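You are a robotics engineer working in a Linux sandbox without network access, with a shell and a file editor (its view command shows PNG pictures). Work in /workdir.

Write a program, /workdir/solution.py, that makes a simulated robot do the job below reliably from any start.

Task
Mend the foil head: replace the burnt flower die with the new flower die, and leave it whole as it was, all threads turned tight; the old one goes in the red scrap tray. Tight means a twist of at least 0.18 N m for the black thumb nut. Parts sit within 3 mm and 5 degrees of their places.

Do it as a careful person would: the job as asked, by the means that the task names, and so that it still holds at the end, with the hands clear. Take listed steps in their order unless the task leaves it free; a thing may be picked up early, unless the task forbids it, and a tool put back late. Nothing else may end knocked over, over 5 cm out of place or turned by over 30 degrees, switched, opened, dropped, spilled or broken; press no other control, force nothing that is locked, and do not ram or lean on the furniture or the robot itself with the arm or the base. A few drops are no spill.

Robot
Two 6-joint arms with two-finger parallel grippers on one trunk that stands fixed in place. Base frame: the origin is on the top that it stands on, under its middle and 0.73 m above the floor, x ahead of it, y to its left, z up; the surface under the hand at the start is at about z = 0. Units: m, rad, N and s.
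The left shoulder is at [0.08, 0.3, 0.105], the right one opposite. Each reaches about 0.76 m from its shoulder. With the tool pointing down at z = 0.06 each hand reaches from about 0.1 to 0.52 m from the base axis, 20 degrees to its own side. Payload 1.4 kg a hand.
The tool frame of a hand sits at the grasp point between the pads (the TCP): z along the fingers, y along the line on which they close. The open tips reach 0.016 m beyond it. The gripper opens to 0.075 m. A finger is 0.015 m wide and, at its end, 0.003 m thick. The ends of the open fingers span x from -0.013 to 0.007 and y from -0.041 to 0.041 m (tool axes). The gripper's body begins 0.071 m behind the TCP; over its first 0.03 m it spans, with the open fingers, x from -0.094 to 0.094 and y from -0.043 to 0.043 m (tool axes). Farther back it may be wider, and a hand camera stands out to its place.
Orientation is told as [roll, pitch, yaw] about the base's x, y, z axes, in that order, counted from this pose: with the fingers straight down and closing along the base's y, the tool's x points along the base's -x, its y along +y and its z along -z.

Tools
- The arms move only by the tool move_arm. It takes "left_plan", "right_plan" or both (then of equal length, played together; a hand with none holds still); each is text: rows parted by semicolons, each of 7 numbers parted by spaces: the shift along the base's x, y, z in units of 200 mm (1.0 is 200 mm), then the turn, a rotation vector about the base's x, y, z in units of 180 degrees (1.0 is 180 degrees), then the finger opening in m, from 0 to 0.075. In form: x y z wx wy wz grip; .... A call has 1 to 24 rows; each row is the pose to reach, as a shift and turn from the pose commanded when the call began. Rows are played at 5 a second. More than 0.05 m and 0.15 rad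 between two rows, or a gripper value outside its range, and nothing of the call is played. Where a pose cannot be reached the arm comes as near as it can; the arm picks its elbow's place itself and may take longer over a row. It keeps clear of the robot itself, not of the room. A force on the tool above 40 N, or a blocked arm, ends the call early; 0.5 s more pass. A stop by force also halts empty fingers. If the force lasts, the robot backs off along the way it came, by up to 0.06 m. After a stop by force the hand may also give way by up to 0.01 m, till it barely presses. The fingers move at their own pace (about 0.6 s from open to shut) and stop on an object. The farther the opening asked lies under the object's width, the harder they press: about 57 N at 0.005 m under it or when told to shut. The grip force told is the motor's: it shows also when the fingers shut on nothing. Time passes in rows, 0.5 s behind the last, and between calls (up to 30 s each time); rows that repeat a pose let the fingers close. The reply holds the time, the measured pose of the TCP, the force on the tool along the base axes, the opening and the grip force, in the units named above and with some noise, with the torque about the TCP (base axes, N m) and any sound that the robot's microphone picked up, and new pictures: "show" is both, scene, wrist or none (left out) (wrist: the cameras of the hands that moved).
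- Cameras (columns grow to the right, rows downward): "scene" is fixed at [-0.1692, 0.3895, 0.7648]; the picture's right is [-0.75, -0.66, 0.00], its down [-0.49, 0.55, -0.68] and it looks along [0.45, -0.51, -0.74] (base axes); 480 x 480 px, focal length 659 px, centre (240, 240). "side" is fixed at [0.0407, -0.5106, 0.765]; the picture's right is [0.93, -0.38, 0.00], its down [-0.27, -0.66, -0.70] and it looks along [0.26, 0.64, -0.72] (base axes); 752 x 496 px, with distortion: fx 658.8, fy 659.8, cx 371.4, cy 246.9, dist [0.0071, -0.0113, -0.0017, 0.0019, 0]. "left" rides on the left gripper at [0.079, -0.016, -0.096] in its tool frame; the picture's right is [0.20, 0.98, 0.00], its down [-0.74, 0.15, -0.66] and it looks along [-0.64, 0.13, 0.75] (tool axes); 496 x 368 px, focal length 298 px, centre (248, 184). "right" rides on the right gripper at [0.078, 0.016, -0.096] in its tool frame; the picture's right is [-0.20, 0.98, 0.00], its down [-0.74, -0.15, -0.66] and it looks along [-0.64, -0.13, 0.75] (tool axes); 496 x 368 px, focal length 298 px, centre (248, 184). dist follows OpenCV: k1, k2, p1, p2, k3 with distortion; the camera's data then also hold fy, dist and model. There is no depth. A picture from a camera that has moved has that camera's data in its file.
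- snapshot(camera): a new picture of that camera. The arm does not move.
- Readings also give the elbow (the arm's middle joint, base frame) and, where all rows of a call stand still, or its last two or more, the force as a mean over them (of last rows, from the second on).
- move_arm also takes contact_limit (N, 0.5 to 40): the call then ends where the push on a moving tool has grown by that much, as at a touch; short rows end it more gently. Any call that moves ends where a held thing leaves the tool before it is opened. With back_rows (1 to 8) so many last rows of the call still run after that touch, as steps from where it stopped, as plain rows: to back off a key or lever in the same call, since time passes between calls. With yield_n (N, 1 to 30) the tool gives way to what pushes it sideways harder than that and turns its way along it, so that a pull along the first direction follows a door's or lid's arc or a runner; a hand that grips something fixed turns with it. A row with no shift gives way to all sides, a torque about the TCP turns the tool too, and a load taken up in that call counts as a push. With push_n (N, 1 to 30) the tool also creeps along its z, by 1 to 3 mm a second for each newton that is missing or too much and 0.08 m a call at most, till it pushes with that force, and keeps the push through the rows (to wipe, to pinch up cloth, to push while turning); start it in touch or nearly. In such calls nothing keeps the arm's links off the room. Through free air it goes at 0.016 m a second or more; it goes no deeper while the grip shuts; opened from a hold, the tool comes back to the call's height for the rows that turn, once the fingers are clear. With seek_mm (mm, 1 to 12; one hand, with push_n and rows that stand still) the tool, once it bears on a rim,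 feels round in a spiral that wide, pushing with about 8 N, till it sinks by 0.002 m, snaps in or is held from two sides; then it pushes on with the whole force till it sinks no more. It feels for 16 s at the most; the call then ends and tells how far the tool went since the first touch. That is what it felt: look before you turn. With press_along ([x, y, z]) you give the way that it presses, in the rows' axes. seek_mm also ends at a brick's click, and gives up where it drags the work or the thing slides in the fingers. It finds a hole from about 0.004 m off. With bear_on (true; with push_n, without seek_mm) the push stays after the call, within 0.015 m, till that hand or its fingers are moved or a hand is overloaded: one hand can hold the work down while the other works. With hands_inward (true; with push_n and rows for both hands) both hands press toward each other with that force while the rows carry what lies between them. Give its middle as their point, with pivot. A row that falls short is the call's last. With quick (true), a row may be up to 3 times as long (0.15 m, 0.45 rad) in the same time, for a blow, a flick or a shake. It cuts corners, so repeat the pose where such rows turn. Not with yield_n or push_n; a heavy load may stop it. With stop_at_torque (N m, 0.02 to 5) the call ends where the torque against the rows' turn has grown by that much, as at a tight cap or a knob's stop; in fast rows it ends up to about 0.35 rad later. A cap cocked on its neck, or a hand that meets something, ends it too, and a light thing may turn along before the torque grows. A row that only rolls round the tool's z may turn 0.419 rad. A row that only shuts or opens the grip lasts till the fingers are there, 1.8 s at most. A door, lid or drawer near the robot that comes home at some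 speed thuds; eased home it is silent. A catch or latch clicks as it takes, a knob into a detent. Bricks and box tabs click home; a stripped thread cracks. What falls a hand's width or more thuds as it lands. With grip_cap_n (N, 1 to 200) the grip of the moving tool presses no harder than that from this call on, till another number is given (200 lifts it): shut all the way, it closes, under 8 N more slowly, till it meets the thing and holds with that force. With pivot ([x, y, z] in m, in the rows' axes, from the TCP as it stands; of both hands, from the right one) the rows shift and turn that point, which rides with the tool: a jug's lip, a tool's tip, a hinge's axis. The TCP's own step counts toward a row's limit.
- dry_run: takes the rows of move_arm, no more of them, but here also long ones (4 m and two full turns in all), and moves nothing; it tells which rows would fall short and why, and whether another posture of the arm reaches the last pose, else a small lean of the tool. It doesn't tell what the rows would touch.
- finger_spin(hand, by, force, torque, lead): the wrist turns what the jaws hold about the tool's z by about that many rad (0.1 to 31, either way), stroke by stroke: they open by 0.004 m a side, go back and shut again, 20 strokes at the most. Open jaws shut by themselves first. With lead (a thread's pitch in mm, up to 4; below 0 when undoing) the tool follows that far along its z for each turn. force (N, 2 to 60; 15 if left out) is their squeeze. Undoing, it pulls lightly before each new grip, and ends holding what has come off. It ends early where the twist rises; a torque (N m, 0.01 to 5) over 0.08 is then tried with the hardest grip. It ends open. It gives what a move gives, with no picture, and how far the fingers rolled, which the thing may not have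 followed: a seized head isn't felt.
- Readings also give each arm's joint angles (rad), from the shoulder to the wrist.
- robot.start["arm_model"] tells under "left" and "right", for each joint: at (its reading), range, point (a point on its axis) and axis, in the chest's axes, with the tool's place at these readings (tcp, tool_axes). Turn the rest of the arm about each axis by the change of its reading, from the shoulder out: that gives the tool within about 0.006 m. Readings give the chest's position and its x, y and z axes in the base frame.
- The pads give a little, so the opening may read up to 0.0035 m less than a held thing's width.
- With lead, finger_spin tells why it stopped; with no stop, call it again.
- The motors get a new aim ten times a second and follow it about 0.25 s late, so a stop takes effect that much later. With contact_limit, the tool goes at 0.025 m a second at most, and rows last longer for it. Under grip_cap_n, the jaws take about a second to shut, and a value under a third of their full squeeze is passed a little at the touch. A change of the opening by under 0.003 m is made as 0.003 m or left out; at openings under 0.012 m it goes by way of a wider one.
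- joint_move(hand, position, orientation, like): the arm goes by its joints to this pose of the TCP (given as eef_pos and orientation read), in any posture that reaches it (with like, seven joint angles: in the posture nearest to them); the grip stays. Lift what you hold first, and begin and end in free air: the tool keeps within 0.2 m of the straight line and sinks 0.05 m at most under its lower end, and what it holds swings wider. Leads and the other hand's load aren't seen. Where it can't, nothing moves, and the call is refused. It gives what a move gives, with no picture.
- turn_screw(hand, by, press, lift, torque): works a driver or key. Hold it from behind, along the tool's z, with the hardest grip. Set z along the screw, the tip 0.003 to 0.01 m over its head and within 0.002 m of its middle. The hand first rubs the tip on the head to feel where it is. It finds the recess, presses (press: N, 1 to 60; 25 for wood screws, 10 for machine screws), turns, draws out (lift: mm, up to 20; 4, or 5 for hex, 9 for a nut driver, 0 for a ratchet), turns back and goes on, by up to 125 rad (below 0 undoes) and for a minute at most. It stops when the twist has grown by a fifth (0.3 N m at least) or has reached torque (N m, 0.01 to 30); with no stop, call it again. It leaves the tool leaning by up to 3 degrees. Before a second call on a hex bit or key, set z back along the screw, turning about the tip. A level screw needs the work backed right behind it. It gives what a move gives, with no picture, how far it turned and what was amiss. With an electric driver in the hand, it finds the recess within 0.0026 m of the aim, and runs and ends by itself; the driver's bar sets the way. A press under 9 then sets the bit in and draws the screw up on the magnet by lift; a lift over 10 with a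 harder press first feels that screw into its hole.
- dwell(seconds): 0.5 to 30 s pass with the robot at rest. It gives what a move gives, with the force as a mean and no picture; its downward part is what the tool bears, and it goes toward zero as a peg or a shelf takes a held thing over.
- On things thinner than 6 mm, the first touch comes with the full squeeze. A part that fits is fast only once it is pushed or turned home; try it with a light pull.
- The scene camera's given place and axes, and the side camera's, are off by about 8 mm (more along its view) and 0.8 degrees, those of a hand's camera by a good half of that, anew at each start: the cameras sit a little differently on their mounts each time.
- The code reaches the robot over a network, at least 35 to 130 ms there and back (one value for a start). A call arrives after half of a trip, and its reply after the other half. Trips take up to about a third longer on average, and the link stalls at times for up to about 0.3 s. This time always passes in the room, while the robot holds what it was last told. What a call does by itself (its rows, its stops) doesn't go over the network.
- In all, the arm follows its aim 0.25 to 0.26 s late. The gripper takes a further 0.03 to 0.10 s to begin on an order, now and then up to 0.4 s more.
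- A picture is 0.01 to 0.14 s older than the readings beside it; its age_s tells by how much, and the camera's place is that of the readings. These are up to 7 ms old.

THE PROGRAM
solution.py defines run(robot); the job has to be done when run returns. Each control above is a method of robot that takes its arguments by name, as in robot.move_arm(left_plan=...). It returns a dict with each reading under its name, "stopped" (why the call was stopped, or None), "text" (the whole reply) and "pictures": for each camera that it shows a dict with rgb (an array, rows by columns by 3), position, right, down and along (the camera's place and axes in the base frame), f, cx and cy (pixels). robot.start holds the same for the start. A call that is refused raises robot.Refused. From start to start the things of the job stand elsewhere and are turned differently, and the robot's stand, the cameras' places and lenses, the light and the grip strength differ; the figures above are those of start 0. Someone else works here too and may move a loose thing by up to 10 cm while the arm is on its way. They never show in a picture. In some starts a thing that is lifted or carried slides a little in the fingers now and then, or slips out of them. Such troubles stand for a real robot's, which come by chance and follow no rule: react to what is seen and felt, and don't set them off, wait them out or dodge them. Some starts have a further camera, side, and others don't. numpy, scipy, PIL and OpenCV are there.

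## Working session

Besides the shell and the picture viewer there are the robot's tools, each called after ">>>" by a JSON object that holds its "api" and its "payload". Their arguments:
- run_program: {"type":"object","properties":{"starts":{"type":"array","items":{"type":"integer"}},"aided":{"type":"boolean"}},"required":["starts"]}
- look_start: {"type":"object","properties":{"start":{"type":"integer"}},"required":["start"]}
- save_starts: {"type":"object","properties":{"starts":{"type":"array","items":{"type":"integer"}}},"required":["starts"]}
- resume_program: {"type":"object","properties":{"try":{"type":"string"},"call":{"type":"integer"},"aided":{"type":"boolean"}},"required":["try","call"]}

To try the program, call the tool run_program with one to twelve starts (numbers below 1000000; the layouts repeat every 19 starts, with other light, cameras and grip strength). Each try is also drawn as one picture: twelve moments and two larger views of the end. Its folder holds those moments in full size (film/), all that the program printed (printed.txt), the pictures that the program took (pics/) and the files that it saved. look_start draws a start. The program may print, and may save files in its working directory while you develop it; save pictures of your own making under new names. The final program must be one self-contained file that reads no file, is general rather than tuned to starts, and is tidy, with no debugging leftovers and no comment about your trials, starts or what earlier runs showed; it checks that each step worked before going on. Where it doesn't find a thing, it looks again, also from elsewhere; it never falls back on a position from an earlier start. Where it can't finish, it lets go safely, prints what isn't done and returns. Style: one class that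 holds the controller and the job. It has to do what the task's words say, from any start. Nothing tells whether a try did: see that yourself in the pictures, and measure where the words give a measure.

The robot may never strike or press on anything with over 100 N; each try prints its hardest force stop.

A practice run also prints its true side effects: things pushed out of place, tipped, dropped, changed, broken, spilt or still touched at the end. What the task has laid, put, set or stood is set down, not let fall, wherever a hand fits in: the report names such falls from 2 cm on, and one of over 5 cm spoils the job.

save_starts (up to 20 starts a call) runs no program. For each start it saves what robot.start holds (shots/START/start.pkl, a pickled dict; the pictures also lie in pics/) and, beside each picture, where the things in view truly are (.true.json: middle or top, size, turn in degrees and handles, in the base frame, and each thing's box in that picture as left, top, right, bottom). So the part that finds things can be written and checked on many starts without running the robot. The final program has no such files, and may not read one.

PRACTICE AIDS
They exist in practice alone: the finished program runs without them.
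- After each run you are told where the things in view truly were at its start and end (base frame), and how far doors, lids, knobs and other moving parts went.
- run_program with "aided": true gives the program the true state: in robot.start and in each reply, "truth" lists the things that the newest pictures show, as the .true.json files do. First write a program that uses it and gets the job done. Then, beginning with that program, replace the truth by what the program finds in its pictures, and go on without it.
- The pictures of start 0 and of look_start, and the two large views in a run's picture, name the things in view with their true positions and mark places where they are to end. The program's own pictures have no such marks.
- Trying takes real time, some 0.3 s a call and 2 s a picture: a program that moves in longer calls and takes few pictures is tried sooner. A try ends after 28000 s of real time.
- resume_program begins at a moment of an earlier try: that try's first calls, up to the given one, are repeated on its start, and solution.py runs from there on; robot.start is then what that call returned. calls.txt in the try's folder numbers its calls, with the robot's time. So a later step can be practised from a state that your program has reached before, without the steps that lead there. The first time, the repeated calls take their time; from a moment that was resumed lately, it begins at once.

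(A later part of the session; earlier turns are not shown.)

```bash
cd /workdir && cat src/c_vision.py src/d_kin.py
```

```text
# ---------------------------------------------------------------- pictures

def camera_pose(picture):
    axes = np.array([picture["right"], picture["down"], picture["along"]], float).T
    return frame(Rotation.from_matrix(axes).as_matrix(), picture["position"])


def make_view(picture, pose):
    """A picture without distortion, its colour gradients and the pose that its camera is taken to have."""
    rgb = np.ascontiguousarray(picture["rgb"][..., :3])
    focal = np.array([picture["f"], picture.get("fy", picture["f"])], float)
    centre = np.array([picture["cx"], picture["cy"]]) - 0.5
    if picture.get("dist") is not None:
        lens = np.array([[focal[0], 0, centre[0]], [0, focal[1], centre[1]], [0, 0, 1]])
        rgb = cv2.undistort(rgb, lens, np.array(picture["dist"], float))
    tone = cv2.GaussianBlur(np.sqrt(rgb.astype(np.float32) + 6), (0, 0), 0.6)
    return Record(rgb=rgb, pose=pose, focal=focal, centre=centre, size=np.array(rgb.shape[1::-1]),
                  du=cv2.Scharr(tone, -1, 1, 0) / 32, dv=cv2.Scharr(tone, -1, 0, 1) / 32,
                  open=np.ones(rgb.shape[:2], np.uint8), maps=None, colours=None, hand=None, held=[])


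def project(view, points):
    local = (np.asarray(points) - view.pose[:3, 3]) @ view.pose[:3, :3]
    return local[..., :2] / np.maximum(local[..., 2:], 0.01) * view.focal + view.centre


def ray(view, pixels):
    slope = (np.asarray(pixels, float) - view.centre) / view.focal
    return np.concatenate([slope, np.ones(slope.shape[:-1] + (1,))], -1) @ view.pose[:3, :3].T


def on_level(view, pixels, z):
    way = ray(view, pixels)
    return view.pose[:3, 3] + way * (z - view.pose[2, 3]) / np.minimum(way[..., 2:], -1e-3)


def cover(view, points):
    """Leave the hull of these points out of all later measuring."""
    hull = cv2.convexHull(np.clip(project(view, points), -5000, 5000).round().astype(np.int32))
    cv2.fillConvexPoly(view.open, hull, 0)
    cv2.polylines(view.open, [hull], True, 0, 3)


def in_sight(view, pixels):
    index = np.clip(pixels, 0, view.size - 1).round().astype(int)
    return (pixels > 2).all(-1) & (pixels < view.size - 3).all(-1) & (view.open[index[..., 1], index[..., 0]] > 0)


def visible_edges(view, model, pose, others=(), whole=False):
    """The model's edge points in the base frame, their pixels and their normals in the picture."""
    points, tangents = outline(model, apply(inv(pose), view.pose[:3, 3]))
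    points, tangents = apply(pose, points), tangents @ pose[:3, :3].T
    pixels = project(view, points)
    keep = in_sight(view, pixels) | whole
    for other, place in others:
        keep &= ~hidden(other, apply(inv(place), view.pose[:3, 3]), apply(inv(place), points))
    along = project(view, points + tangents * 1e-4) - pixels
    along /= norm(along, axis=1, keepdims=True) + 1e-12
    return points[keep], pixels[keep], (along[:, ::-1] * (1, -1))[keep]


def firmness(contrast):
    contrast = np.maximum(contrast, 0)
    return contrast ** 2 / (contrast ** 2 + 0.35 ** 2)


def crossings(view, pixels, normals, reach):
    """Where picture edges cross each normal (in pixels from its point), and how firm they are."""
    steps = np.arange(-reach, reach + 0.01, 0.5)
    du = dv = 0
    for aside in (-1.2, 0, 1.2):
        spots = (pixels + aside * normals[:, ::-1] * (1, -1))[:, None] + normals[:, None] * steps[:, None]
        du = du + cv2.remap(view.du, spots.astype(np.float32), None, cv2.INTER_LINEAR) / 3
        dv = dv + cv2.remap(view.dv, spots.astype(np.float32), None, cv2.INTER_LINEAR) / 3
    nu, nv = normals[:, None, :1], normals[:, None, 1:]
    across = norm(du * nu + dv * nv, axis=-1)
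    contrast = (across - norm(du * nv - dv * nu, axis=-1))[:, 1:-1]
    before, here, after = across[:, :-2], across[:, 1:-1], across[:, 2:]
    peak = (here > before) & (here >= after)
    places = steps[1:-1] + peak * 0.25 * (before - after) / np.minimum(before - 2 * here + after, -1e-6)
    return places, peak * firmness(contrast) * (1 + 0.1 * np.clip(contrast, 0, 3))


def fit(view, model, pose, doubt, others=(), widths=(4, 2.5, 1.5, 1, 0.8), expected=None):
    """Pull a model onto the picture's edges. The match is the share of its edge points that found one."""
    expected = pose if expected is None else expected
    stiffness = np.diag(doubt ** -2.0)
    for width in widths:
        points, pixels, normals = visible_edges(view, model, pose, others)
        if len(points) < 12:
            return Record(pose=pose, match=0.0, count=0, information=np.zeros((6, 6)))
        places, firm = crossings(view, pixels, normals, np.ceil(2.5 * width) + 1)
        local = apply(inv(pose), points)
        for _ in range(3):
            points = apply(pose, local)
            now = project(view, points)
            miss = places - ((now - pixels) * normals).sum(1)[:, None]
            votes = firm * np.exp(-0.5 * (miss / width) ** 2)
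            total = votes.sum(1)
            weight = total / (total + 0.4) / (2 * max(width, 1) ** 2)
            slope = np.stack([((project(view, points + 1e-5 * axis) - now) * normals).sum(1) / 1e-5
                              for axis in np.eye(3)], 1)
            slope = np.hstack([slope, np.cross(points - pose[:3, 3], slope)])
            information = slope.T @ (slope * weight[:, None])
            pull = 1.3 * slope.T @ (weight * (votes * miss).sum(1) / (total + 1e-9))
            pose = nudge(pose, np.linalg.solve(information + stiffness, pull - stiffness @ offset(pose, expected)))
    return Record(pose=pose, match=np.minimum(votes.max(1), 1).mean(), count=len(points), information=information)


def edge_maps(view):
    """For twelve directions, how much more of an edge each pixel is than its surroundings."""
    if view.maps is None:
        maps = []
        for angle in np.arange(12) * np.pi / 12:
            cos, sin = np.float32(np.cos(angle)), np.float32(np.sin(angle))
            edge = firmness(norm(view.du * cos + view.dv * sin, axis=-1) - 1.5 * norm(view.du * sin - view.dv * cos, axis=-1))
            edge = cv2.GaussianBlur(edge, (0, 0), 1.2)
            maps.append((edge - 0.7 * cv2.blur(edge, (15, 15))) * view.open)
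        view.maps = np.pad(np.array(maps), ((0, 0), (1, 1), (1, 1)))
    return view.maps


def search(view, model, guesses, reach, doubt, others=(), level=False, tries=5):
    """Slide each guessed pose over the picture by up to reach pixels, fit the best ones and give the best fit.

    With level the guesses keep their height, else their distance from the camera."""
    maps, steps, eye = edge_maps(view), np.arange(-reach, reach + 1, 2, dtype=int), view.pose[:3, 3]
    found = []
    for pose in guesses:
        _, pixels, normals = visible_edges(view, model, pose, whole=True)
        every = max(1, len(pixels) // 200)
        pixels, normals = pixels[::every].round().astype(int) + 1, normals[::every]
        layer = np.round(np.arctan2(normals[:, 1], normals[:, 0]) * 12 / np.pi).astype(int) % 12
        u, v = (np.clip(pixels[:, [i]] + steps, 0, view.size[i] + 1) for i in (0, 1))
        score = maps[layer[:, None, None], v[:, :, None], u[:, None, :]].mean(0)
        row, column = np.unravel_index(score.argmax(), score.shape)
        middle = apply(pose, model.points.mean(0))
        pixel = project(view, middle) + (steps[column], steps[row])
        way = ray(view, pixel)
        place = on_level(view, pixel, middle[2]) if level else eye + way * norm(middle - eye) / norm(way)
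        found.append((score.max(), frame(pose[:3, :3], pose[:3, 3] + place - middle)))
    found.sort(key=lambda item: -item[0])
    return max((fit(view, model, pose, doubt, others) for _, pose in found[:tries]),
               key=lambda result: result.match * result.count ** 0.3)


def scatter(pose, doubt, count, seed=0):
    draws = np.random.default_rng(seed).normal(size=(count - 1, 6))
    return [pose] + [nudge(pose, draw * doubt) for draw in draws]


def polish(view, model, found, doubt, others=()):
    """Get a fit out of a false match with neighbouring edges by starting it again from nearby."""
    for seed in range(4):
        guesses = scatter(found.pose, np.minimum(spread(4, 5, 2.5, 1.5), doubt), 30, seed)
        other = search(view, model, guesses, 10, doubt, others, tries=6)
        if other.match < found.match + 0.01:
            break
        found = other
    return found


# ---------------------------------------------------------------- colours, and the table from above

CELL = 0.004
TABLE = np.dstack([*np.mgrid[-10:150, -165:165] * CELL, np.zeros((160, 330))])


def ramp(value, start, end):
    return np.clip((value - start) / (end - start), 0, 1)


def from_above(view, picture, z=0.0, unseen=0.0):
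    """The picture as it lies on the cells of the table, raised to z."""
    pixels = project(view, TABLE + UP * z)
    seen = in_sight(view, pixels) & (norm(TABLE - view.pose[:3, 3], axis=-1) < 2.1 * view.pose[2, 3])
    return np.where(seen, cv2.remap(picture, pixels.astype(np.float32), None, cv2.INTER_LINEAR), unseen)


def cell_of(points):
    index = np.clip(((points - TABLE[0, 0]) / CELL)[..., :2].round().astype(int), 0, np.array(TABLE.shape[:2]) - 1)
    return index[..., 0], index[..., 1]


def colours(view):
    """How much each pixel looks like the wooden table or, set against it, grey, dark, gold or red (0 to 1)."""
    if view.colours is None:
        red, green, blue = cv2.split(np.log(cv2.GaussianBlur(view.rgb.astype(np.float32), (0, 0), 1.2) + 6))
        tint = np.dstack([red - blue, red + blue - 2 * green, green])
        sample = from_above(view, np.ascontiguousarray(tint[..., 0]), unseen=9)
        near = (sample < 0.75) & (TABLE[..., 0] < 0.4)
        sample = np.c_[tuple(from_above(view, np.ascontiguousarray(layer))[near] for layer in cv2.split(tint))]
        wood = np.array([np.percentile(sample[:, 0], 70), 0, 0]) if len(sample) else np.zeros(3)
        for _ in range(6):
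            alike = sample[(abs(sample[:, :2] - wood[:2]) < (0.1, 0.2)).all(1)]
            wood = np.median(alike, axis=0) if len(alike) else wood
        warmth, hue, light = cv2.split((tint - wood).astype(np.float32))
        view.colours = {"wood": ramp(abs(warmth - 0.03), 0.2, 0.14) * ramp(abs(hue), 0.22, 0.15),
                        "grey": ramp(warmth, -0.1, -0.22), "dark": ramp(light, -0.35, -0.75),
                        "gold": ramp(hue, -0.12, -0.3) * ramp(warmth, 0.05, 0.25),
                        "red": ramp(hue, 0.3, 0.5) * ramp(warmth, 0.1, 0.3)}
    return view.colours


def patches(view, thing, level, wanted, count=4):
    """Upright poses, among the wanted cells, at which the picture shows a patch of the thing's colour and size."""
    sort, poses = thing.kind, []
    size = int(norm(sort.half) / CELL) + 6
    x, y = np.mgrid[-size:size + 1, -size:size + 1] * CELL
    yaws = np.arange(0, 2 * np.pi / sort.turns, 0.1)
    for colour in thing.colours:
        picture, scores = from_above(view, colours(view)[colour], level + 0.6 * sort.height, 0.15), []
        for cos, sin in zip(np.cos(yaws), np.sin(yaws)):
            beyond = np.maximum(abs(x * cos + y * sin) - sort.half[0], abs(y * cos - x * sin) - sort.half[1])
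            inside, around = beyond < 0, (beyond > 0.006) & (beyond < 0.018)
            scores.append(cv2.filter2D(picture, -1, inside / inside.sum() - 0.8 * around / around.sum()))
        best = np.max(scores, axis=0) * wanted
        for _ in range(count):
            cell = np.unravel_index(best.argmax(), best.shape)
            if best[cell] > 0.12:
                poses.append(flat(TABLE[cell] + UP * level, yaws[np.argmax([score[cell] for score in scores])]))
                best[norm(TABLE - TABLE[cell], axis=-1) < 0.015 + sort.half[1]] = 0
    return poses


def graded(view, thing, model, found):
    """Score a fit by its edges, by its colour and by how much of the thing is in sight."""
    pixels = project(view, apply(found.pose, thing.kind.hull * (0.75, 0.75, 0.6) + UP * 0.3 * thing.kind.height))
    u, v = pixels[in_sight(view, pixels)].round().astype(int).T
    colour = max(colours(view)[name][v, u].sum() for name in thing.colours) / max(len(u), 1)
    in_view = found.count / max(len(visible_edges(view, model, found.pose, whole=True)[0]), 1)
    found.score, found.view = found.match * min(1, colour / 0.35) * min(1, in_view / 0.4), view
    return found


def best_of(fits):
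    return max(fits, key=lambda found: found.score, default=Record(score=0.0))


def toppled(sort, pose):
    """The poses in which a small part may lie where it would stand at this pose."""
    poses = []
    for tilt, yaw in itertools.product((np.pi / 2 + 0.2 * (sort is DIE), np.pi), np.arange(0, 2 * np.pi, 0.2)):
        axes = turn(UP * yaw) @ turn((0, tilt, 0))
        place = pose[:3, 3] - axes[:, 2] * (1, 1, 0) * sort.waist - UP * (sort.model.points @ axes[2]).min()
        poses.append(frame(axes, place))
    return poses


def detect(view, thing, model, wanted, level=0.0, fallen=False):
    """The best fit of a thing that stands, or has fallen over, on one of the wanted cells."""
    fits = []
    for pose in patches(view, thing, level, wanted):
        reach = int(0.016 * view.focal[0] / norm(pose[:3, 3] - view.pose[:3, 3])) // 2 * 2
        guesses = toppled(thing.kind, pose) if fallen else [spun(pose, i * 0.003 / thing.kind.half[0]) for i in range(-5, 6)]
        doubt = spread(10, 5, 6 if fallen else 2, 6)
        fits.append(graded(view, thing, model, search(view, model, guesses, reach, doubt, view.held, level=True)))
    return best_of(fits)


# ---------------------------------------------------------------- the arm's geometry

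JOINTS = [0, 1, 3, 4, 5, 6]
DEAD_BAND = np.array([7, 17, 17, 12, 13, 20]) * 1e-3       # rad by which friction holds each joint back
SAG = np.array([0, 30, -42, 48, 0, 0]) * 1e-3              # rad by which the links hang off their readings
JOINT_DOUBT = np.array([20, 20, 25, 35, 30, 50]) * 1e-3
LOCAL_ERROR = np.diag(spread(1.0, 1.0, 0.3, 0.3) ** 2)
ROW_UNITS = np.array([0.2, 0.2, 0.2, np.pi, np.pi, np.pi])


def make_chain(start, hand):
    model = start["arm_model"][hand]
    chest = frame(np.array(start["chest axes"], float).T, start["chest position"])
    axes = np.array(model["axis"])[JOINTS] @ chest[:3, :3].T
    tool = frame(Rotation.from_matrix(np.array(model["tool_axes"]).T).as_matrix(), model["tcp"])
    return Record(rest=np.array(model["at"])[JOINTS], limits=np.array(model["range"])[JOINTS] + (0.04, -0.04),
                  points=apply(chest, np.array(model["point"])[JOINTS]), tool=chest @ tool,
                  axes=axes / norm(axes, axis=1, keepdims=True))


def forward(chain, joints):
    """The tool's pose and the Jacobian at these joint angles."""
    link, axes, points = np.eye(4), [], []
    for axis, point, angle in zip(chain.axes, chain.points, joints - chain.rest):
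        axes.append(link[:3, :3] @ axis)
        points.append(apply(link, point))
        rotation = turn(axis * angle)
        link = link @ frame(rotation, point - rotation @ point)
    tool = link @ chain.tool
    return tool, np.vstack([np.cross(axes, tool[:3, 3] - np.array(points)).T, np.transpose(axes)])


def solve(chain, pose):
    """Joint angles for a pose, or as near as the limits allow; the place goes before the direction."""
    joints, scale = chain.rest.copy(), np.array([1, 1, 1, 0.03, 0.03, 0.03])
    way = pose[:2, 3] - chain.points[0, :2]
    joints[0] = np.arctan2(way[1], way[0]) * chain.axes[0, 2]
    joints[5] = wrap(yaw_of(pose) - np.arctan2(way[1], way[0])) * chain.axes[5, 2]
    for _ in range(40):
        joints = np.clip(joints, *chain.limits.T)
        tool, jacobian = forward(chain, joints)
        miss, free = offset(pose, tool), np.ones(6)
        for _ in range(2):
            slope = jacobian * scale[:, None] * free
            step = np.linalg.solve(slope.T @ slope + 1e-6 * np.eye(6), slope.T @ (miss * scale))
            free = free * ~((joints <= chain.limits[:, 0]) & (step < 0) | (joints >= chain.limits[:, 1]) & (step > 0))
        if abs(step).max() < 2e-4:
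            break
        joints = joints + step * min(1, 0.3 / abs(step).max())
    return Record(joints=joints, jacobian=jacobian, tool=tool, short=norm(miss[:3]), lean=norm(miss[3:]))


def shiver(jacobian):
    """The tool's step when all joints turn by their dead band, in the senses that move the tool least."""
    steps = [jacobian @ (DEAD_BAND * (1, *signs)) for signs in itertools.product((1, -1), repeat=5)]
    return min(steps, key=lambda step: norm(step * (1, 1, 1, 0.15, 0.15, 0.15)))
```

```bash
cd /workdir && cat src/e_job.py src/f_see.py
```

```text
# ---------------------------------------------------------------- the controller and the job

OPEN, NUT_OPENING = 0.075, 0.045
REACH, MOST_ROLL, MOST_LEAN = 0.42, 1.95, 0.6               # m from the shoulder; rad of the tool
TRAVEL_HEIGHT, LOOK_HEIGHT = 0.085, 0.15
HOLD_DOUBT = np.r_[np.array([3, 0.7, 2]) * MM, np.radians([0.7, 4, 0.7])]
STROKE = 1.42                                               # rad of roll to either side in turning a nut
TWIST_AIM, TWIST_LEAST = 0.33, 0.23                         # N m; the job asks for 0.18
TRIES = 7


class FoilHeadMender:
    """Drives the two arms, keeps track of where things are, and does the job step by step.

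    The readings differ from the hands' true poses by some millimetres and degrees. Each arm therefore learns its
    own error from what its camera sees, and all poses here are true ("believed") ones unless named command or read.
    A step that goes wrong raises RuntimeError and is then taken up again from wherever its part has got to.
    """

    def __init__(self, robot):
        self.robot, self.reading = robot, robot.start
        self.fixed_cameras = [name for name in robot.start["pictures"] if name not in SIDE]
        self.arms = {hand: Record(chain=make_chain(robot.start, hand), command=self.read_pose(hand), grip=OPEN,
                                  trim=np.zeros(6), bare_trim=np.zeros(6), rests=0, mount=None, nominal=None,
                                  sightings=[], fitted=None, held=None, hold=None) for hand in SIDE}
        self.head = self.thing("foil head", BASE, ["grey"])
        self.tray = self.thing("scrap tray", TRAY, ["red"])
        self.new_die = self.thing("new die", DIE, ["gold"], (0, 0, 16))
        self.old_die = self.thing("burnt die", DIE, ["dark", "gold"], (0, 0, 16))
        self.frame = self.thing("die frame", FRAME, ["grey", "dark"], (0, 0, 24))
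        self.guide = self.thing("foil guide", GUIDE, ["grey"], (0, 0, 34))
        self.nuts = [self.thing("thumb nut", NUT, ["grey", "dark"], (x, 0, 44)) for x in (-STUD_X, STUD_X)]
        self.stack = [self.old_die, self.frame, self.guide, *self.nuts]
        self.parts = [self.new_die, *self.stack]
        self.leeway = None

    @staticmethod
    def thing(name, sort, its_colours, seat=(0, 0, 0)):
        """A thing is "loose", on the "head", in a "hand", in the "tray" or "lost"; spot is the place kept for it."""
        return Record(name=name, kind=sort, colours=its_colours, seat=frame(place=np.array(seat) * MM),
                      pose=None, where="lost", spot=None, gripped=None)

    # ---- readings

    def call(self, control, **arguments):
        try:
            reply = getattr(self.robot, control)(**arguments)
        except self.robot.Refused as refusal:
            raise RuntimeError(f"the robot refused {control}: {refusal}") from refusal
        if "left_eef_pos" in reply:
            self.reading = reply
        return reply

    def read_pose(self, hand):
        axes = Rotation.from_euler("xyz", self.reading[hand + "_orientation"]).as_matrix() @ FINGERS_DOWN
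        return frame(axes, self.reading[hand + "_eef_pos"])

    def gap(self, hand):
        return self.reading[hand + "_finger_gap"]

    # ---- each arm's error, as a Gaussian process over its poses

    def error_terms(self, hand, read):
        jacobian = solve(self.arms[hand].chain, read).jacobian
        mount = np.kron(np.diag([0.001, 0.005]), read[:3, :3])
        basis = np.hstack([jacobian * JOINT_DOUBT, mount, np.eye(6)[:, :3] * (0.012, 0.012, 0.002)])
        return Record(mean=jacobian @ SAG, basis=basis, place=np.r_[read[:3, 3], 0.057 * read[:3, :3].ravel()] / 0.07)

    def error(self, hand, read):
        here, fitted = self.error_terms(hand, read), self.arms[hand].fitted
        if fitted is None:
            return here.mean
        closeness = np.exp(-0.5 * norm(fitted.places - here.place, axis=1) ** 2)
        return here.mean + here.basis @ fitted.gains + LOCAL_ERROR @ (closeness @ fitted.weights)

    def learn(self, view, found, true, doubt):
        """A thing that is known to be at true, within doubt, was found elsewhere: the difference is the arm's."""
        arm, seen = self.arms[view.hand], self.error_terms(view.hand, view.read)
        lever = np.eye(6)
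        lever[:3, 3:] = np.cross(np.eye(3), found.pose[:3, 3] - view.tool[:3, 3])
        unsure = 4 * inv(found.information + np.diag(spread(20, 20, 5, 5) ** -2)) + np.diag(doubt ** 2)
        seen.doubt = lever @ unsure @ lever.T + np.diag(spread(0.5, 0.4, 0.15, 0.15) ** 2)
        seen.miss = offset(true @ inv(found.pose) @ view.tool, view.read) - seen.mean
        arm.sightings = arm.sightings[-79:] + [seen]
        basis, places = np.vstack([s.basis for s in arm.sightings]), np.array([s.place for s in arm.sightings])
        closeness = np.exp(-0.5 * norm(places[:, None] - places, axis=-1) ** 2)
        table = basis @ basis.T + np.kron(closeness, LOCAL_ERROR) + block_diag(*(s.doubt for s in arm.sightings))
        weights = np.linalg.solve(table, np.concatenate([s.miss for s in arm.sightings]))
        arm.fitted = Record(places=places, gains=basis.T @ weights, weights=weights.reshape(-1, 6))

    def believed(self, hand, read=None):
        read = self.read_pose(hand) if read is None else read
        return nudge(read, self.error(hand, read))

    def command_for(self, hand, pose):
        """The command that takes the hand to a pose, leaning where the joints end, with the arm's posture there."""
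        command = nudge(pose, -self.error(hand, nudge(pose, -self.error(hand, pose))))
        posture = solve(self.arms[hand].chain, command)
        return (command if posture.lean < 0.002 and posture.short < 0.5 * MM else posture.tool), posture

    # ---- moving

    def plan(self, hand, commands):
        arm = self.arms[hand]
        rows = [np.r_[offset(command, arm.command) / ROW_UNITS, arm.grip] for command in commands]
        return {hand + "_plan": ";".join(" ".join(f"{value:.5f}" for value in row) for row in rows)}

    def play(self, hand, commands, **options):
        """Play commanded poses as rows; False if the robot ended them early."""
        arm = self.arms[hand]
        rows = [arm.command]
        for command in commands:
            start, step = rows[-1], offset(command, rows[-1])
            count = int(max(norm(step[:3]) / 0.048, norm(step[3:]) / 0.147)) + 1
            rows += [nudge(start, step * (i + 1) / count) for i in range(count)]
        for first in range(1, len(rows), 24):
            batch = rows[first:first + 24]
            reply = self.call("move_arm", **self.plan(hand, batch), **options)
            early = bool(reply["stopped"]) or "out of reach" in reply["text"]
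            arm.command = nudge(self.read_pose(hand), -arm.trim) if early else batch[-1]
            if arm.held and self.gap(hand) < min(0.6 * arm.held.kind.width, arm.held.kind.width - 6 * MM):
                raise RuntimeError(f"the {self.part_with(hand, 'lost').name} slipped out of the fingers")
            if early:
                return False
        return True

    def follow(self, hand, poses, **options):
        """Go through the poses, each joint commanded ahead by what friction holds it back."""
        joints, lead, commands = solve(self.arms[hand].chain, self.read_pose(hand)).joints, 0, []
        for pose in poses:
            command, posture = self.command_for(hand, pose)
            lead = np.clip(lead + 5 * (posture.joints - joints), -DEAD_BAND, DEAD_BAND)
            joints = posture.joints
            commands.append(nudge(command, posture.jacobian @ lead))
        return self.play(hand, commands + [commands[-1], command], **options)

    def shoulder(self, hand):
        return self.arms[hand].chain.points[0, :2]

    def radius(self, hand, pose):
        return norm(pose[:2, 3] - self.shoulder(hand))

    def bearing(self, hand, pose):
        return np.arctan2(*(pose[:2, 3] - self.shoulder(hand))[::-1])

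    def roll_of(self, hand, pose):
        return wrap(yaw_of(pose) - self.bearing(hand, pose))

    def track(self, hand, start, end, pace=0.025):
        """Poses from start to end that keep off the shoulder and turn the way round that the wrist can."""
        yaw = self.bearing(hand, end) + self.roll_of(hand, end) - self.bearing(hand, start) - self.roll_of(hand, start)
        rest = offset(spun(end, -yaw), start)
        count = int(max(norm(rest[:3]) / pace, (abs(yaw) + norm(rest[3:])) / 0.135)) + 1
        poses = [spun(nudge(start, rest * share), yaw * share) for share in np.arange(1, count + 1) / count]
        least = min(self.radius(hand, start), self.radius(hand, end), 0.2)
        for pose in poses:
            pose[:2, 3] += (pose[:2, 3] - self.shoulder(hand)) * max(0, least / self.radius(hand, pose) - 1)
        return poses

    def move(self, hand, pose, pace=0.012):
        return self.follow(hand, self.track(hand, self.believed(hand), pose, pace))

    def shake(self, hand, poses, first=1.1, last=1.1):
        """Go through the poses while all joints swing by about their dead band, which takes the friction out."""
        commands, step = [], shiver(self.command_for(hand, poses[0])[1].jacobian)
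        for i, (pose, size) in enumerate(zip(poses, np.linspace(first, last, len(poses)))):
            command = self.command_for(hand, pose)[0]
            commands += [nudge(command, step * size * (-1) ** i)] * 2
        return self.play(hand, commands + [command])

    def settle(self, hand, pose, within=1.2 * MM):
        """Come to rest at a pose in free air. Where the hand then rests shows how far its load pulls it off."""
        arm = self.arms[hand]
        for _ in range(4):
            if not self.shake(hand, [pose] * 11, 1.9, 0.4):
                raise RuntimeError(f"the {hand} hand was stopped")
            miss = offset(self.read_pose(hand), arm.command)
            arm.rests += 1
            self.retrim(hand, np.clip(arm.trim - miss / min(arm.rests, 3), -spread(8, 14, 2, 2), spread(8, 14, 2, 2)))
            self.note("settle", hand, miss * MD)
            if norm(miss * (1, 1, 0.7, 0.05, 0.05, 0.06)) < within:
                return

    def retrim(self, hand, trim):
        """Set the step by which the robot's own command is kept off ours, to make up for the arm's sag."""
        arm = self.arms[hand]
        arm.command, arm.trim = nudge(arm.command, arm.trim - trim), trim

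    def set_grip(self, hand, opening):
        arm = self.arms[hand]
        if arm.grip != opening:
            arm.grip = opening
            self.play(hand, [arm.command] * 2)

    # ---- keeping clear of things

    def ground(self, points, margin, skip=None):
        """The height of the known things under these points, each grown sideways by margin."""
        height = np.zeros(points.shape[:-1])
        for thing in (self.head, self.tray, *self.parts):
            if thing is not skip and thing.where not in ("hand", "lost"):
                height = np.maximum(height, heights(thing.kind, thing.pose, points, margin))
        return height

    def clearance(self, points, margin, skip=None):
        return (points[:, 2] - self.ground(points, margin, skip)).min()

    def crowding(self, points):
        """How far these points reach in among things that are not the job's; the higher they are, the less."""
        return max(0, (0.02 - self.leeway[cell_of(points)] - 0.5 * points[:, 2]).max())

    def travel(self, hand, goal):
        """Go to a pose over all that is in the way; a held part stays low, so that it would not fall far."""
        arm, start = self.arms[hand], self.believed(hand)
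        body = gripper_points(self.gap(hand))
        if arm.held:
            body = np.vstack([body, apply(arm.hold, arm.held.kind.hull)])
        route = [start] + self.track(hand, start, goal, 0.015)
        level = np.array([pose[2, 3] - self.clearance(apply(pose, body), 0.012) + 0.015 for pose in route])
        if not arm.held and apart(start, goal) > 0.04:
            level = np.maximum(level, TRAVEL_HEIGHT)
        level[1:-1] = np.maximum.reduce([level[:-2], level[1:-1], level[2:]])
        level[[0, -1]] = np.maximum(level[[0, -1]], (start[2, 3], goal[2, 3]))
        level = np.minimum(np.maximum.accumulate(level), np.maximum.accumulate(level[::-1])[::-1])
        if apart(start, goal) < 0.006 and norm(offset(goal, start)[3:]) < 0.12:
            level = np.minimum(level, max(start[2, 3], goal[2, 3]))
        poses = [start]
        for pose, before, z in zip(route + [goal], np.r_[start[2, 3], level], np.r_[level, goal[2, 3]]):
            corner = at_height(pose, before) if z < before else at_height(poses[-1], z)
            for stop in (corner, at_height(pose, z)):
                if abs(stop - poses[-1]).max() > 1e-4:
                    poses += self.track(hand, poses[-1], stop, 0.02)
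        self.follow(hand, poses[1:] or [goal])
        self.note("travel", hand, goal[:3, 3] / MM, "top", level.max() / MM, "miss", offset(goal, self.believed(hand)) * MD)
        if norm(offset(goal, self.believed(hand))[:3]) > 0.022:
            raise RuntimeError(f"the {hand} hand did not get to where it was sent")

    def reaches(self, hand, pose):
        """Whether the arm can come down to this pose, as its geometry and, near its body, the robot itself tell."""
        command, posture = self.command_for(hand, pose)
        if posture.short > MM or posture.lean > 0.06 or abs(self.roll_of(hand, pose)) > MOST_ROLL:
            return False
        if min(self.radius(hand, pose), norm(pose[:2, 3])) > 0.21:
            return True
        above = at_height(command, TRAVEL_HEIGHT)
        way = self.track(hand, at_height(self.read_pose(hand), TRAVEL_HEIGHT), above)[::-5][::-1] + [command]
        text = self.call("dry_run", **self.plan(hand, way))["text"]
        self.note("dry", hand, len(way), text[:160])
        short = re.search(r"fall short: row ([\d, ]+)", text)
        return not short or max(map(int, re.findall(r"\d+", short[1]))) < len(way) - 1

    @staticmethod
    def rest_pose(hand, yaw=0.0):
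        return pointing_down((0.25, SIDE[hand] * 0.33, LOOK_HEIGHT), yaw)

    def park(self, hand):
        if norm(offset(self.believed(hand), self.rest_pose(hand)) * (1, 1, 1, 0.1, 0.1, 0.1)) > 0.03:
            self.travel(hand, self.rest_pose(hand))

    def use(self, hand):
        """Get the other arm out of this one's way."""
        self.park(next(other for other in SIDE if other != hand))
        return hand

    def nearest_hand(self, pose):
        return min(SIDE, key=lambda hand: self.radius(hand, pose))

    # ---- seeing

    def calibrate_camera(self, hand):
        """Find where the hand's camera truly sits from how it sees the fingers."""
        arm = self.arms[hand]
        for yaw in (0, -0.8, 0.8):
            self.move(hand, self.rest_pose(hand, yaw), 0.025)
            picture = self.call("snapshot", camera=hand)["pictures"][hand]
            arm.nominal = inv(self.read_pose(hand)) @ camera_pose(picture)
            model = fingers(self.gap(hand), arm.nominal[:3, 3])
            guesses = scatter(np.eye(4), spread(5, 5, 0, 0), 80)
            found = search(make_view(picture, arm.nominal), model, guesses, 30, spread(5, 5, 0.3, 0.3))
            arm.mount = inv(found.pose) @ arm.nominal
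            self.note("mount", hand, found.match, offset(arm.mount, arm.nominal)[:3] / MM)
            if found.match > 0.75:
                return
        raise RuntimeError(f"the {hand} camera does not show its fingers")

    def look(self, camera):
        picture = self.call("snapshot", camera=camera)["pictures"][camera]
        view = make_view(picture, camera_pose(picture))
        if camera in SIDE:
            arm = self.arms[camera]
            view.hand, view.read = camera, view.pose @ inv(arm.nominal)
            self.place_view(view)
            view.held = [(arm.held.kind.model, view.tool @ arm.hold)] if arm.held else []
            for hull in gripper_hulls(self.gap(camera)):
                cover(view, apply(view.tool, hull))
        return view

    def place_view(self, view):
        view.tool = self.believed(view.hand, view.read)
        view.pose = view.tool @ self.arms[view.hand].mount

    def sweep(self):
        """Pictures of the whole work place, first from the fixed cameras and then from both hands."""
        for hand in SIDE:
            self.park(hand)
        yield from map(self.look, self.fixed_cameras)
        for hand, side in SIDE.items():
            for y, yaw in ((0.33, 1.4), (0.33, 0), (0.33, -1.4), (0.13, -1.55), (0.13, -0.3)):
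                self.travel(self.use(hand), pointing_down((0.25, side * y, LOOK_HEIGHT), side * yaw))
                yield self.look(hand)

    def views_round(self, pose):
        """Pictures of a place from the nearest hand, turned to several sides."""
        hand = self.use(self.nearest_hand(pose))
        for roll in (0, 1.2, -1.2):
            yaw = self.bearing(hand, pose) + roll
            way = pose[:2, 3] - 0.04 * np.array([np.cos(yaw), np.sin(yaw)]) - self.shoulder(hand)
            place = self.shoulder(hand) + way * np.clip(norm(way), 0.21, 0.36) / norm(way)
            self.travel(hand, pointing_down((*place, LOOK_HEIGHT - 0.015), yaw))
            yield self.look(hand)

    def model_of(self, thing, without=None):
        if thing is not self.head:
            return thing.kind.model
        parts = [part for part in self.parts if part.where == "head" and part is not without]
        return join(BASE.model, *(moved(part.kind.model, *(inv(thing.pose) @ part.pose)[:3, 3] / MM) for part in parts))

    def find_things(self):
        """Find the head, the tray and the new die, and where the table is bare."""
        views = list(self.sweep())
        whole = join(BASE.model, *(moved(part.kind.model, *part.seat[:3, 3] / MM) for part in self.stack))
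        fits = self.agreeing([detect(view, self.head, whole, self.work_place()) for view in views], self.head)
        self.head.where = "loose"
        for part in self.stack:
            part.pose, part.where = self.seat_of(part), "head"
        for found in fits:
            if found.view.hand:
                found = polish(found.view, whole, found, spread(20, 20, 5, 5))
                self.note("first", found.view.hand, found.match, found.count)
                if found.match > 0.55 and found.count > 400:
                    self.learn(found.view, found, self.turned_like(self.head.pose, found.pose, 2), spread(1, 1, 0.5, 0.3))
        for view in views:
            if view.hand:
                self.place_view(view)
        for thing in (self.tray, self.new_die):
            self.agreeing([detect(view, thing, thing.kind.model, self.work_place(thing)) for view in views], thing)
            thing.where = "loose"
        wood = [cv2.erode(from_above(view, colours(view)["wood"]), np.ones((5, 5))) for view in views]
        clear = (np.max(wood, axis=0) > 0.5) | (self.ground(TABLE, 0.035) > 0)
        clear = cv2.morphologyEx(clear.astype(np.uint8), cv2.MORPH_CLOSE, np.ones((3, 3)))
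        self.leeway = CELL * (distance_transform_edt(clear) - distance_transform_edt(1 - clear))

    def work_place(self, thing=None):
        """The cells within reach of a hand, without those on which other things stand."""
        within = np.min([norm(TABLE[..., :2] - self.shoulder(hand), axis=-1) for hand in SIDE], axis=0) < REACH + 0.09
        return within & (self.ground(TABLE, 0, thing) < 5 * MM)

    def agreeing(self, fits, thing):
        """Put a thing where the most fits agree, and give these fits."""
        fits = [found for found in fits if found.score > 0.4]
        groups = [[other for other in fits if apart(other.pose, found.pose) < 0.05 and other.score > found.score - 0.2
                   and abs(wrap(yaw_of(other.pose) - yaw_of(found.pose), 2 * np.pi / thing.kind.turns)) < 0.2]
                  for found in fits]
        self.note("found", thing.name, [(f.view.hand, round(f.score, 2), (f.pose[:3, 3] / MM).round().tolist()) for f in fits])
        if not groups:
            raise RuntimeError(f"the {thing.name} is nowhere to be seen")
        group = max(groups, key=lambda members: sum(found.score ** 3 for found in members))
        poses = [self.turned_like(found.pose, group[0].pose, thing.kind.turns) for found in group]
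        x, y, *_, yaw = np.median([offset(pose, poses[0]) for pose in poses], axis=0)
        thing.pose = flat((*(poses[0][:2, 3] + (x, y)), 0), yaw_of(poses[0]) + yaw)
        return group

    @staticmethod
    def turned_like(pose, other, turns):
        """Of the poses that look the same, the one that is nearest to the other."""
        poses = [pose @ flat((0, 0, 0), 2 * np.pi * i / turns) for i in range(turns)]
        return min(poses, key=lambda same: norm(offset(same, other)[3:]))

    def sight_head(self, hand, least=0.5):
        """Correct the arm by a picture of the head; gives that picture, or None if it does not show the head well."""
        view, model, pose = self.look(hand), self.model_of(self.head), self.head.pose
        found = fit(view, model, pose, spread(4, 4, 1.5, 1.5), view.held)
        if found.match < 0.66 and not view.held:
            doubt = spread(20, 20, 5, 5)
            wider = polish(view, model, search(view, model, scatter(pose, spread(0, 7, 2.3, 3), 40), 60, doubt), doubt)
            found = wider if wider.match > found.match + 0.03 else found
        self.note("head", hand, found.match, found.count, offset(pose @ inv(found.pose) @ view.tool, view.tool) * MD)
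        self.show(view, [(model, found.pose)] + view.held)
        if found.match < least or found.count < 100:
            return None
        self.learn(view, found, pose, np.zeros(6))
        view.pose, view.tool = (pose @ inv(found.pose) @ place for place in (view.pose, view.tool))
        return view

    def sight_thing(self, hand, thing):
        """Find a loose thing near where it is thought to be; if it is not there, it counts as lost."""
        view, model, doubt = self.look(hand), thing.kind.model, spread(10, 4, 1.5, 5)
        level = 4 * MM if thing.where == "tray" else 0
        others = view.held + [(TRAY.model, self.tray.pose)] * (thing.where == "tray")
        upright = self.lies_flat(thing.pose, level)
        guesses = scatter(thing.pose, spread(0, 3, 1 if upright else 5, 3), 16)
        found = search(view, model, guesses, 30, doubt if upright else spread(10, 6, 8, 8), others)
        found = graded(view, thing, model, found)
        self.note("part", thing.name, found.match, found.score, found.count, offset(found.pose, thing.pose) * MD)
        self.show(view, [(model, found.pose)])
        if found.score < (0.55 if upright else 0.45):
            thing.where = "lost"
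            raise RuntimeError(f"the {thing.name} is not where it was")
        if self.lies_flat(found.pose, level) and thing is not self.tray:
            self.learn(view, found, flat((*found.pose[:2, 3], level), yaw_of(found.pose)), spread(50, 1, 1, 30))
        thing.pose = self.levelled(self.believed(hand, view.read) @ inv(view.tool) @ found.pose, level)

    @staticmethod
    def lies_flat(pose, level=0.0):
        return tilt_of(pose) < 0.09 and abs(pose[2, 3] - level) < 0.009

    def levelled(self, pose, level=0.0):
        return flat((*pose[:2, 3], level), yaw_of(pose)) if self.lies_flat(pose, level) else pose

    def sight_hold(self, hand):
        """Measure how the held part sits in the fingers; False if it cannot be made out."""
        arm, view = self.arms[hand], self.look(hand)
        view.pose, model = arm.mount, arm.held.kind.model
        found = fit(view, model, arm.hold, HOLD_DOUBT)
        if found.match < 0.68:
            wider = search(view, model, scatter(arm.hold, HOLD_DOUBT * 2.5, 80), 12, HOLD_DOUBT * 3)
            found = wider if wider.match > found.match + 0.05 else found
        self.note("hold", arm.held.name, found.match, found.count, offset(found.pose, arm.hold) * MD, found.pose[:3, 3] / MM)
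        self.show(view, [(model, found.pose)])
        if found.match > 0.45:
            arm.hold = found.pose
        return found.match > 0.45

    def on_seat(self, view, part):
        """The best fit of a part on its studs or in its pocket, at any height."""
        seat, others = self.seat_of(part), [(self.model_of(self.head, part), self.head.pose)]
        guesses = [at_height(seat, z) for z in np.arange(seat[2, 3], self.entry_of(part), 2.5 * MM)]
        fits = [graded(view, part, part.kind.model, fit(view, part.kind.model, pose, spread(2, 3, 2, 1), others))
                for pose in guesses]
        return best_of(found for found in fits if apart(found.pose, seat) < 4 * MM)

    def may_be_seated(self, part):
        """Whether all that belongs under a part is on the head, and nothing that belongs over it or in its place."""
        return part.seat[2, 3] > 0 and all(
            (other.where == "head") == (other.seat[2, 3] < part.seat[2, 3])
            for other in self.parts if other is not part and other.kind not in (DIE, part.kind)
        ) and (part.kind is DIE) != any(die.where == "head" for die in (self.old_die, self.new_die) if die is not part)

    def look_for(self, view, thing, span):
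        """The best fit of a lost thing within span of its last place."""
        model, fits = thing.kind.model, []
        wanted = self.work_place(thing) & (norm(TABLE[..., :2] - thing.pose[:2, 3], axis=-1) < span)
        fits.append(detect(view, thing, model, wanted))
        if thing.kind.turns > 2 and view.hand:
            fits.append(detect(view, thing, model, wanted, fallen=True))
            fits[-1].score -= 0.05
        return best_of(fits)

    def locate(self, thing):
        """Look for a lost thing: on the head if it was lost there, round its last place, and then everywhere."""
        best = Record(score=0.0)
        for count, view in enumerate(itertools.chain(self.views_round(thing.pose), self.sweep())):
            if count < 3 and self.may_be_seated(thing) and apart(thing.pose, self.seat_of(thing)) < 0.03:
                seated = self.on_seat(view, thing)
                self.note("on seat", thing.name, seated.score)
                if seated.score > 0.6:
                    thing.pose, thing.where = at_height(self.seat_of(thing), seated.pose[2, 3]), "head"
                    return
            found = self.look_for(view, thing, 0.18 if count < 3 else 1)
            self.note("looked", thing.name, view.hand, found.score, *([found.pose[:3, 3] / MM, np.degrees(tilt_of(found.pose))] if found.score > 0 else []))
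            self.show(view, [(thing.kind.model, found.pose)] if found.score > 0 else [])
            best = best_of([best, found])
            if best.score > 0.68 or best.score > 0.55 and count >= 2:
                break
        if best.score < 0.45:
            raise RuntimeError(f"the {thing.name} is nowhere to be seen")
        pose = best.pose if tilt_of(best.pose) > 0.8 else self.turned_like(best.pose, thing.pose, thing.kind.turns)
        thing.pose, thing.where = self.levelled(pose), "loose"
        self.tell(thing)
```

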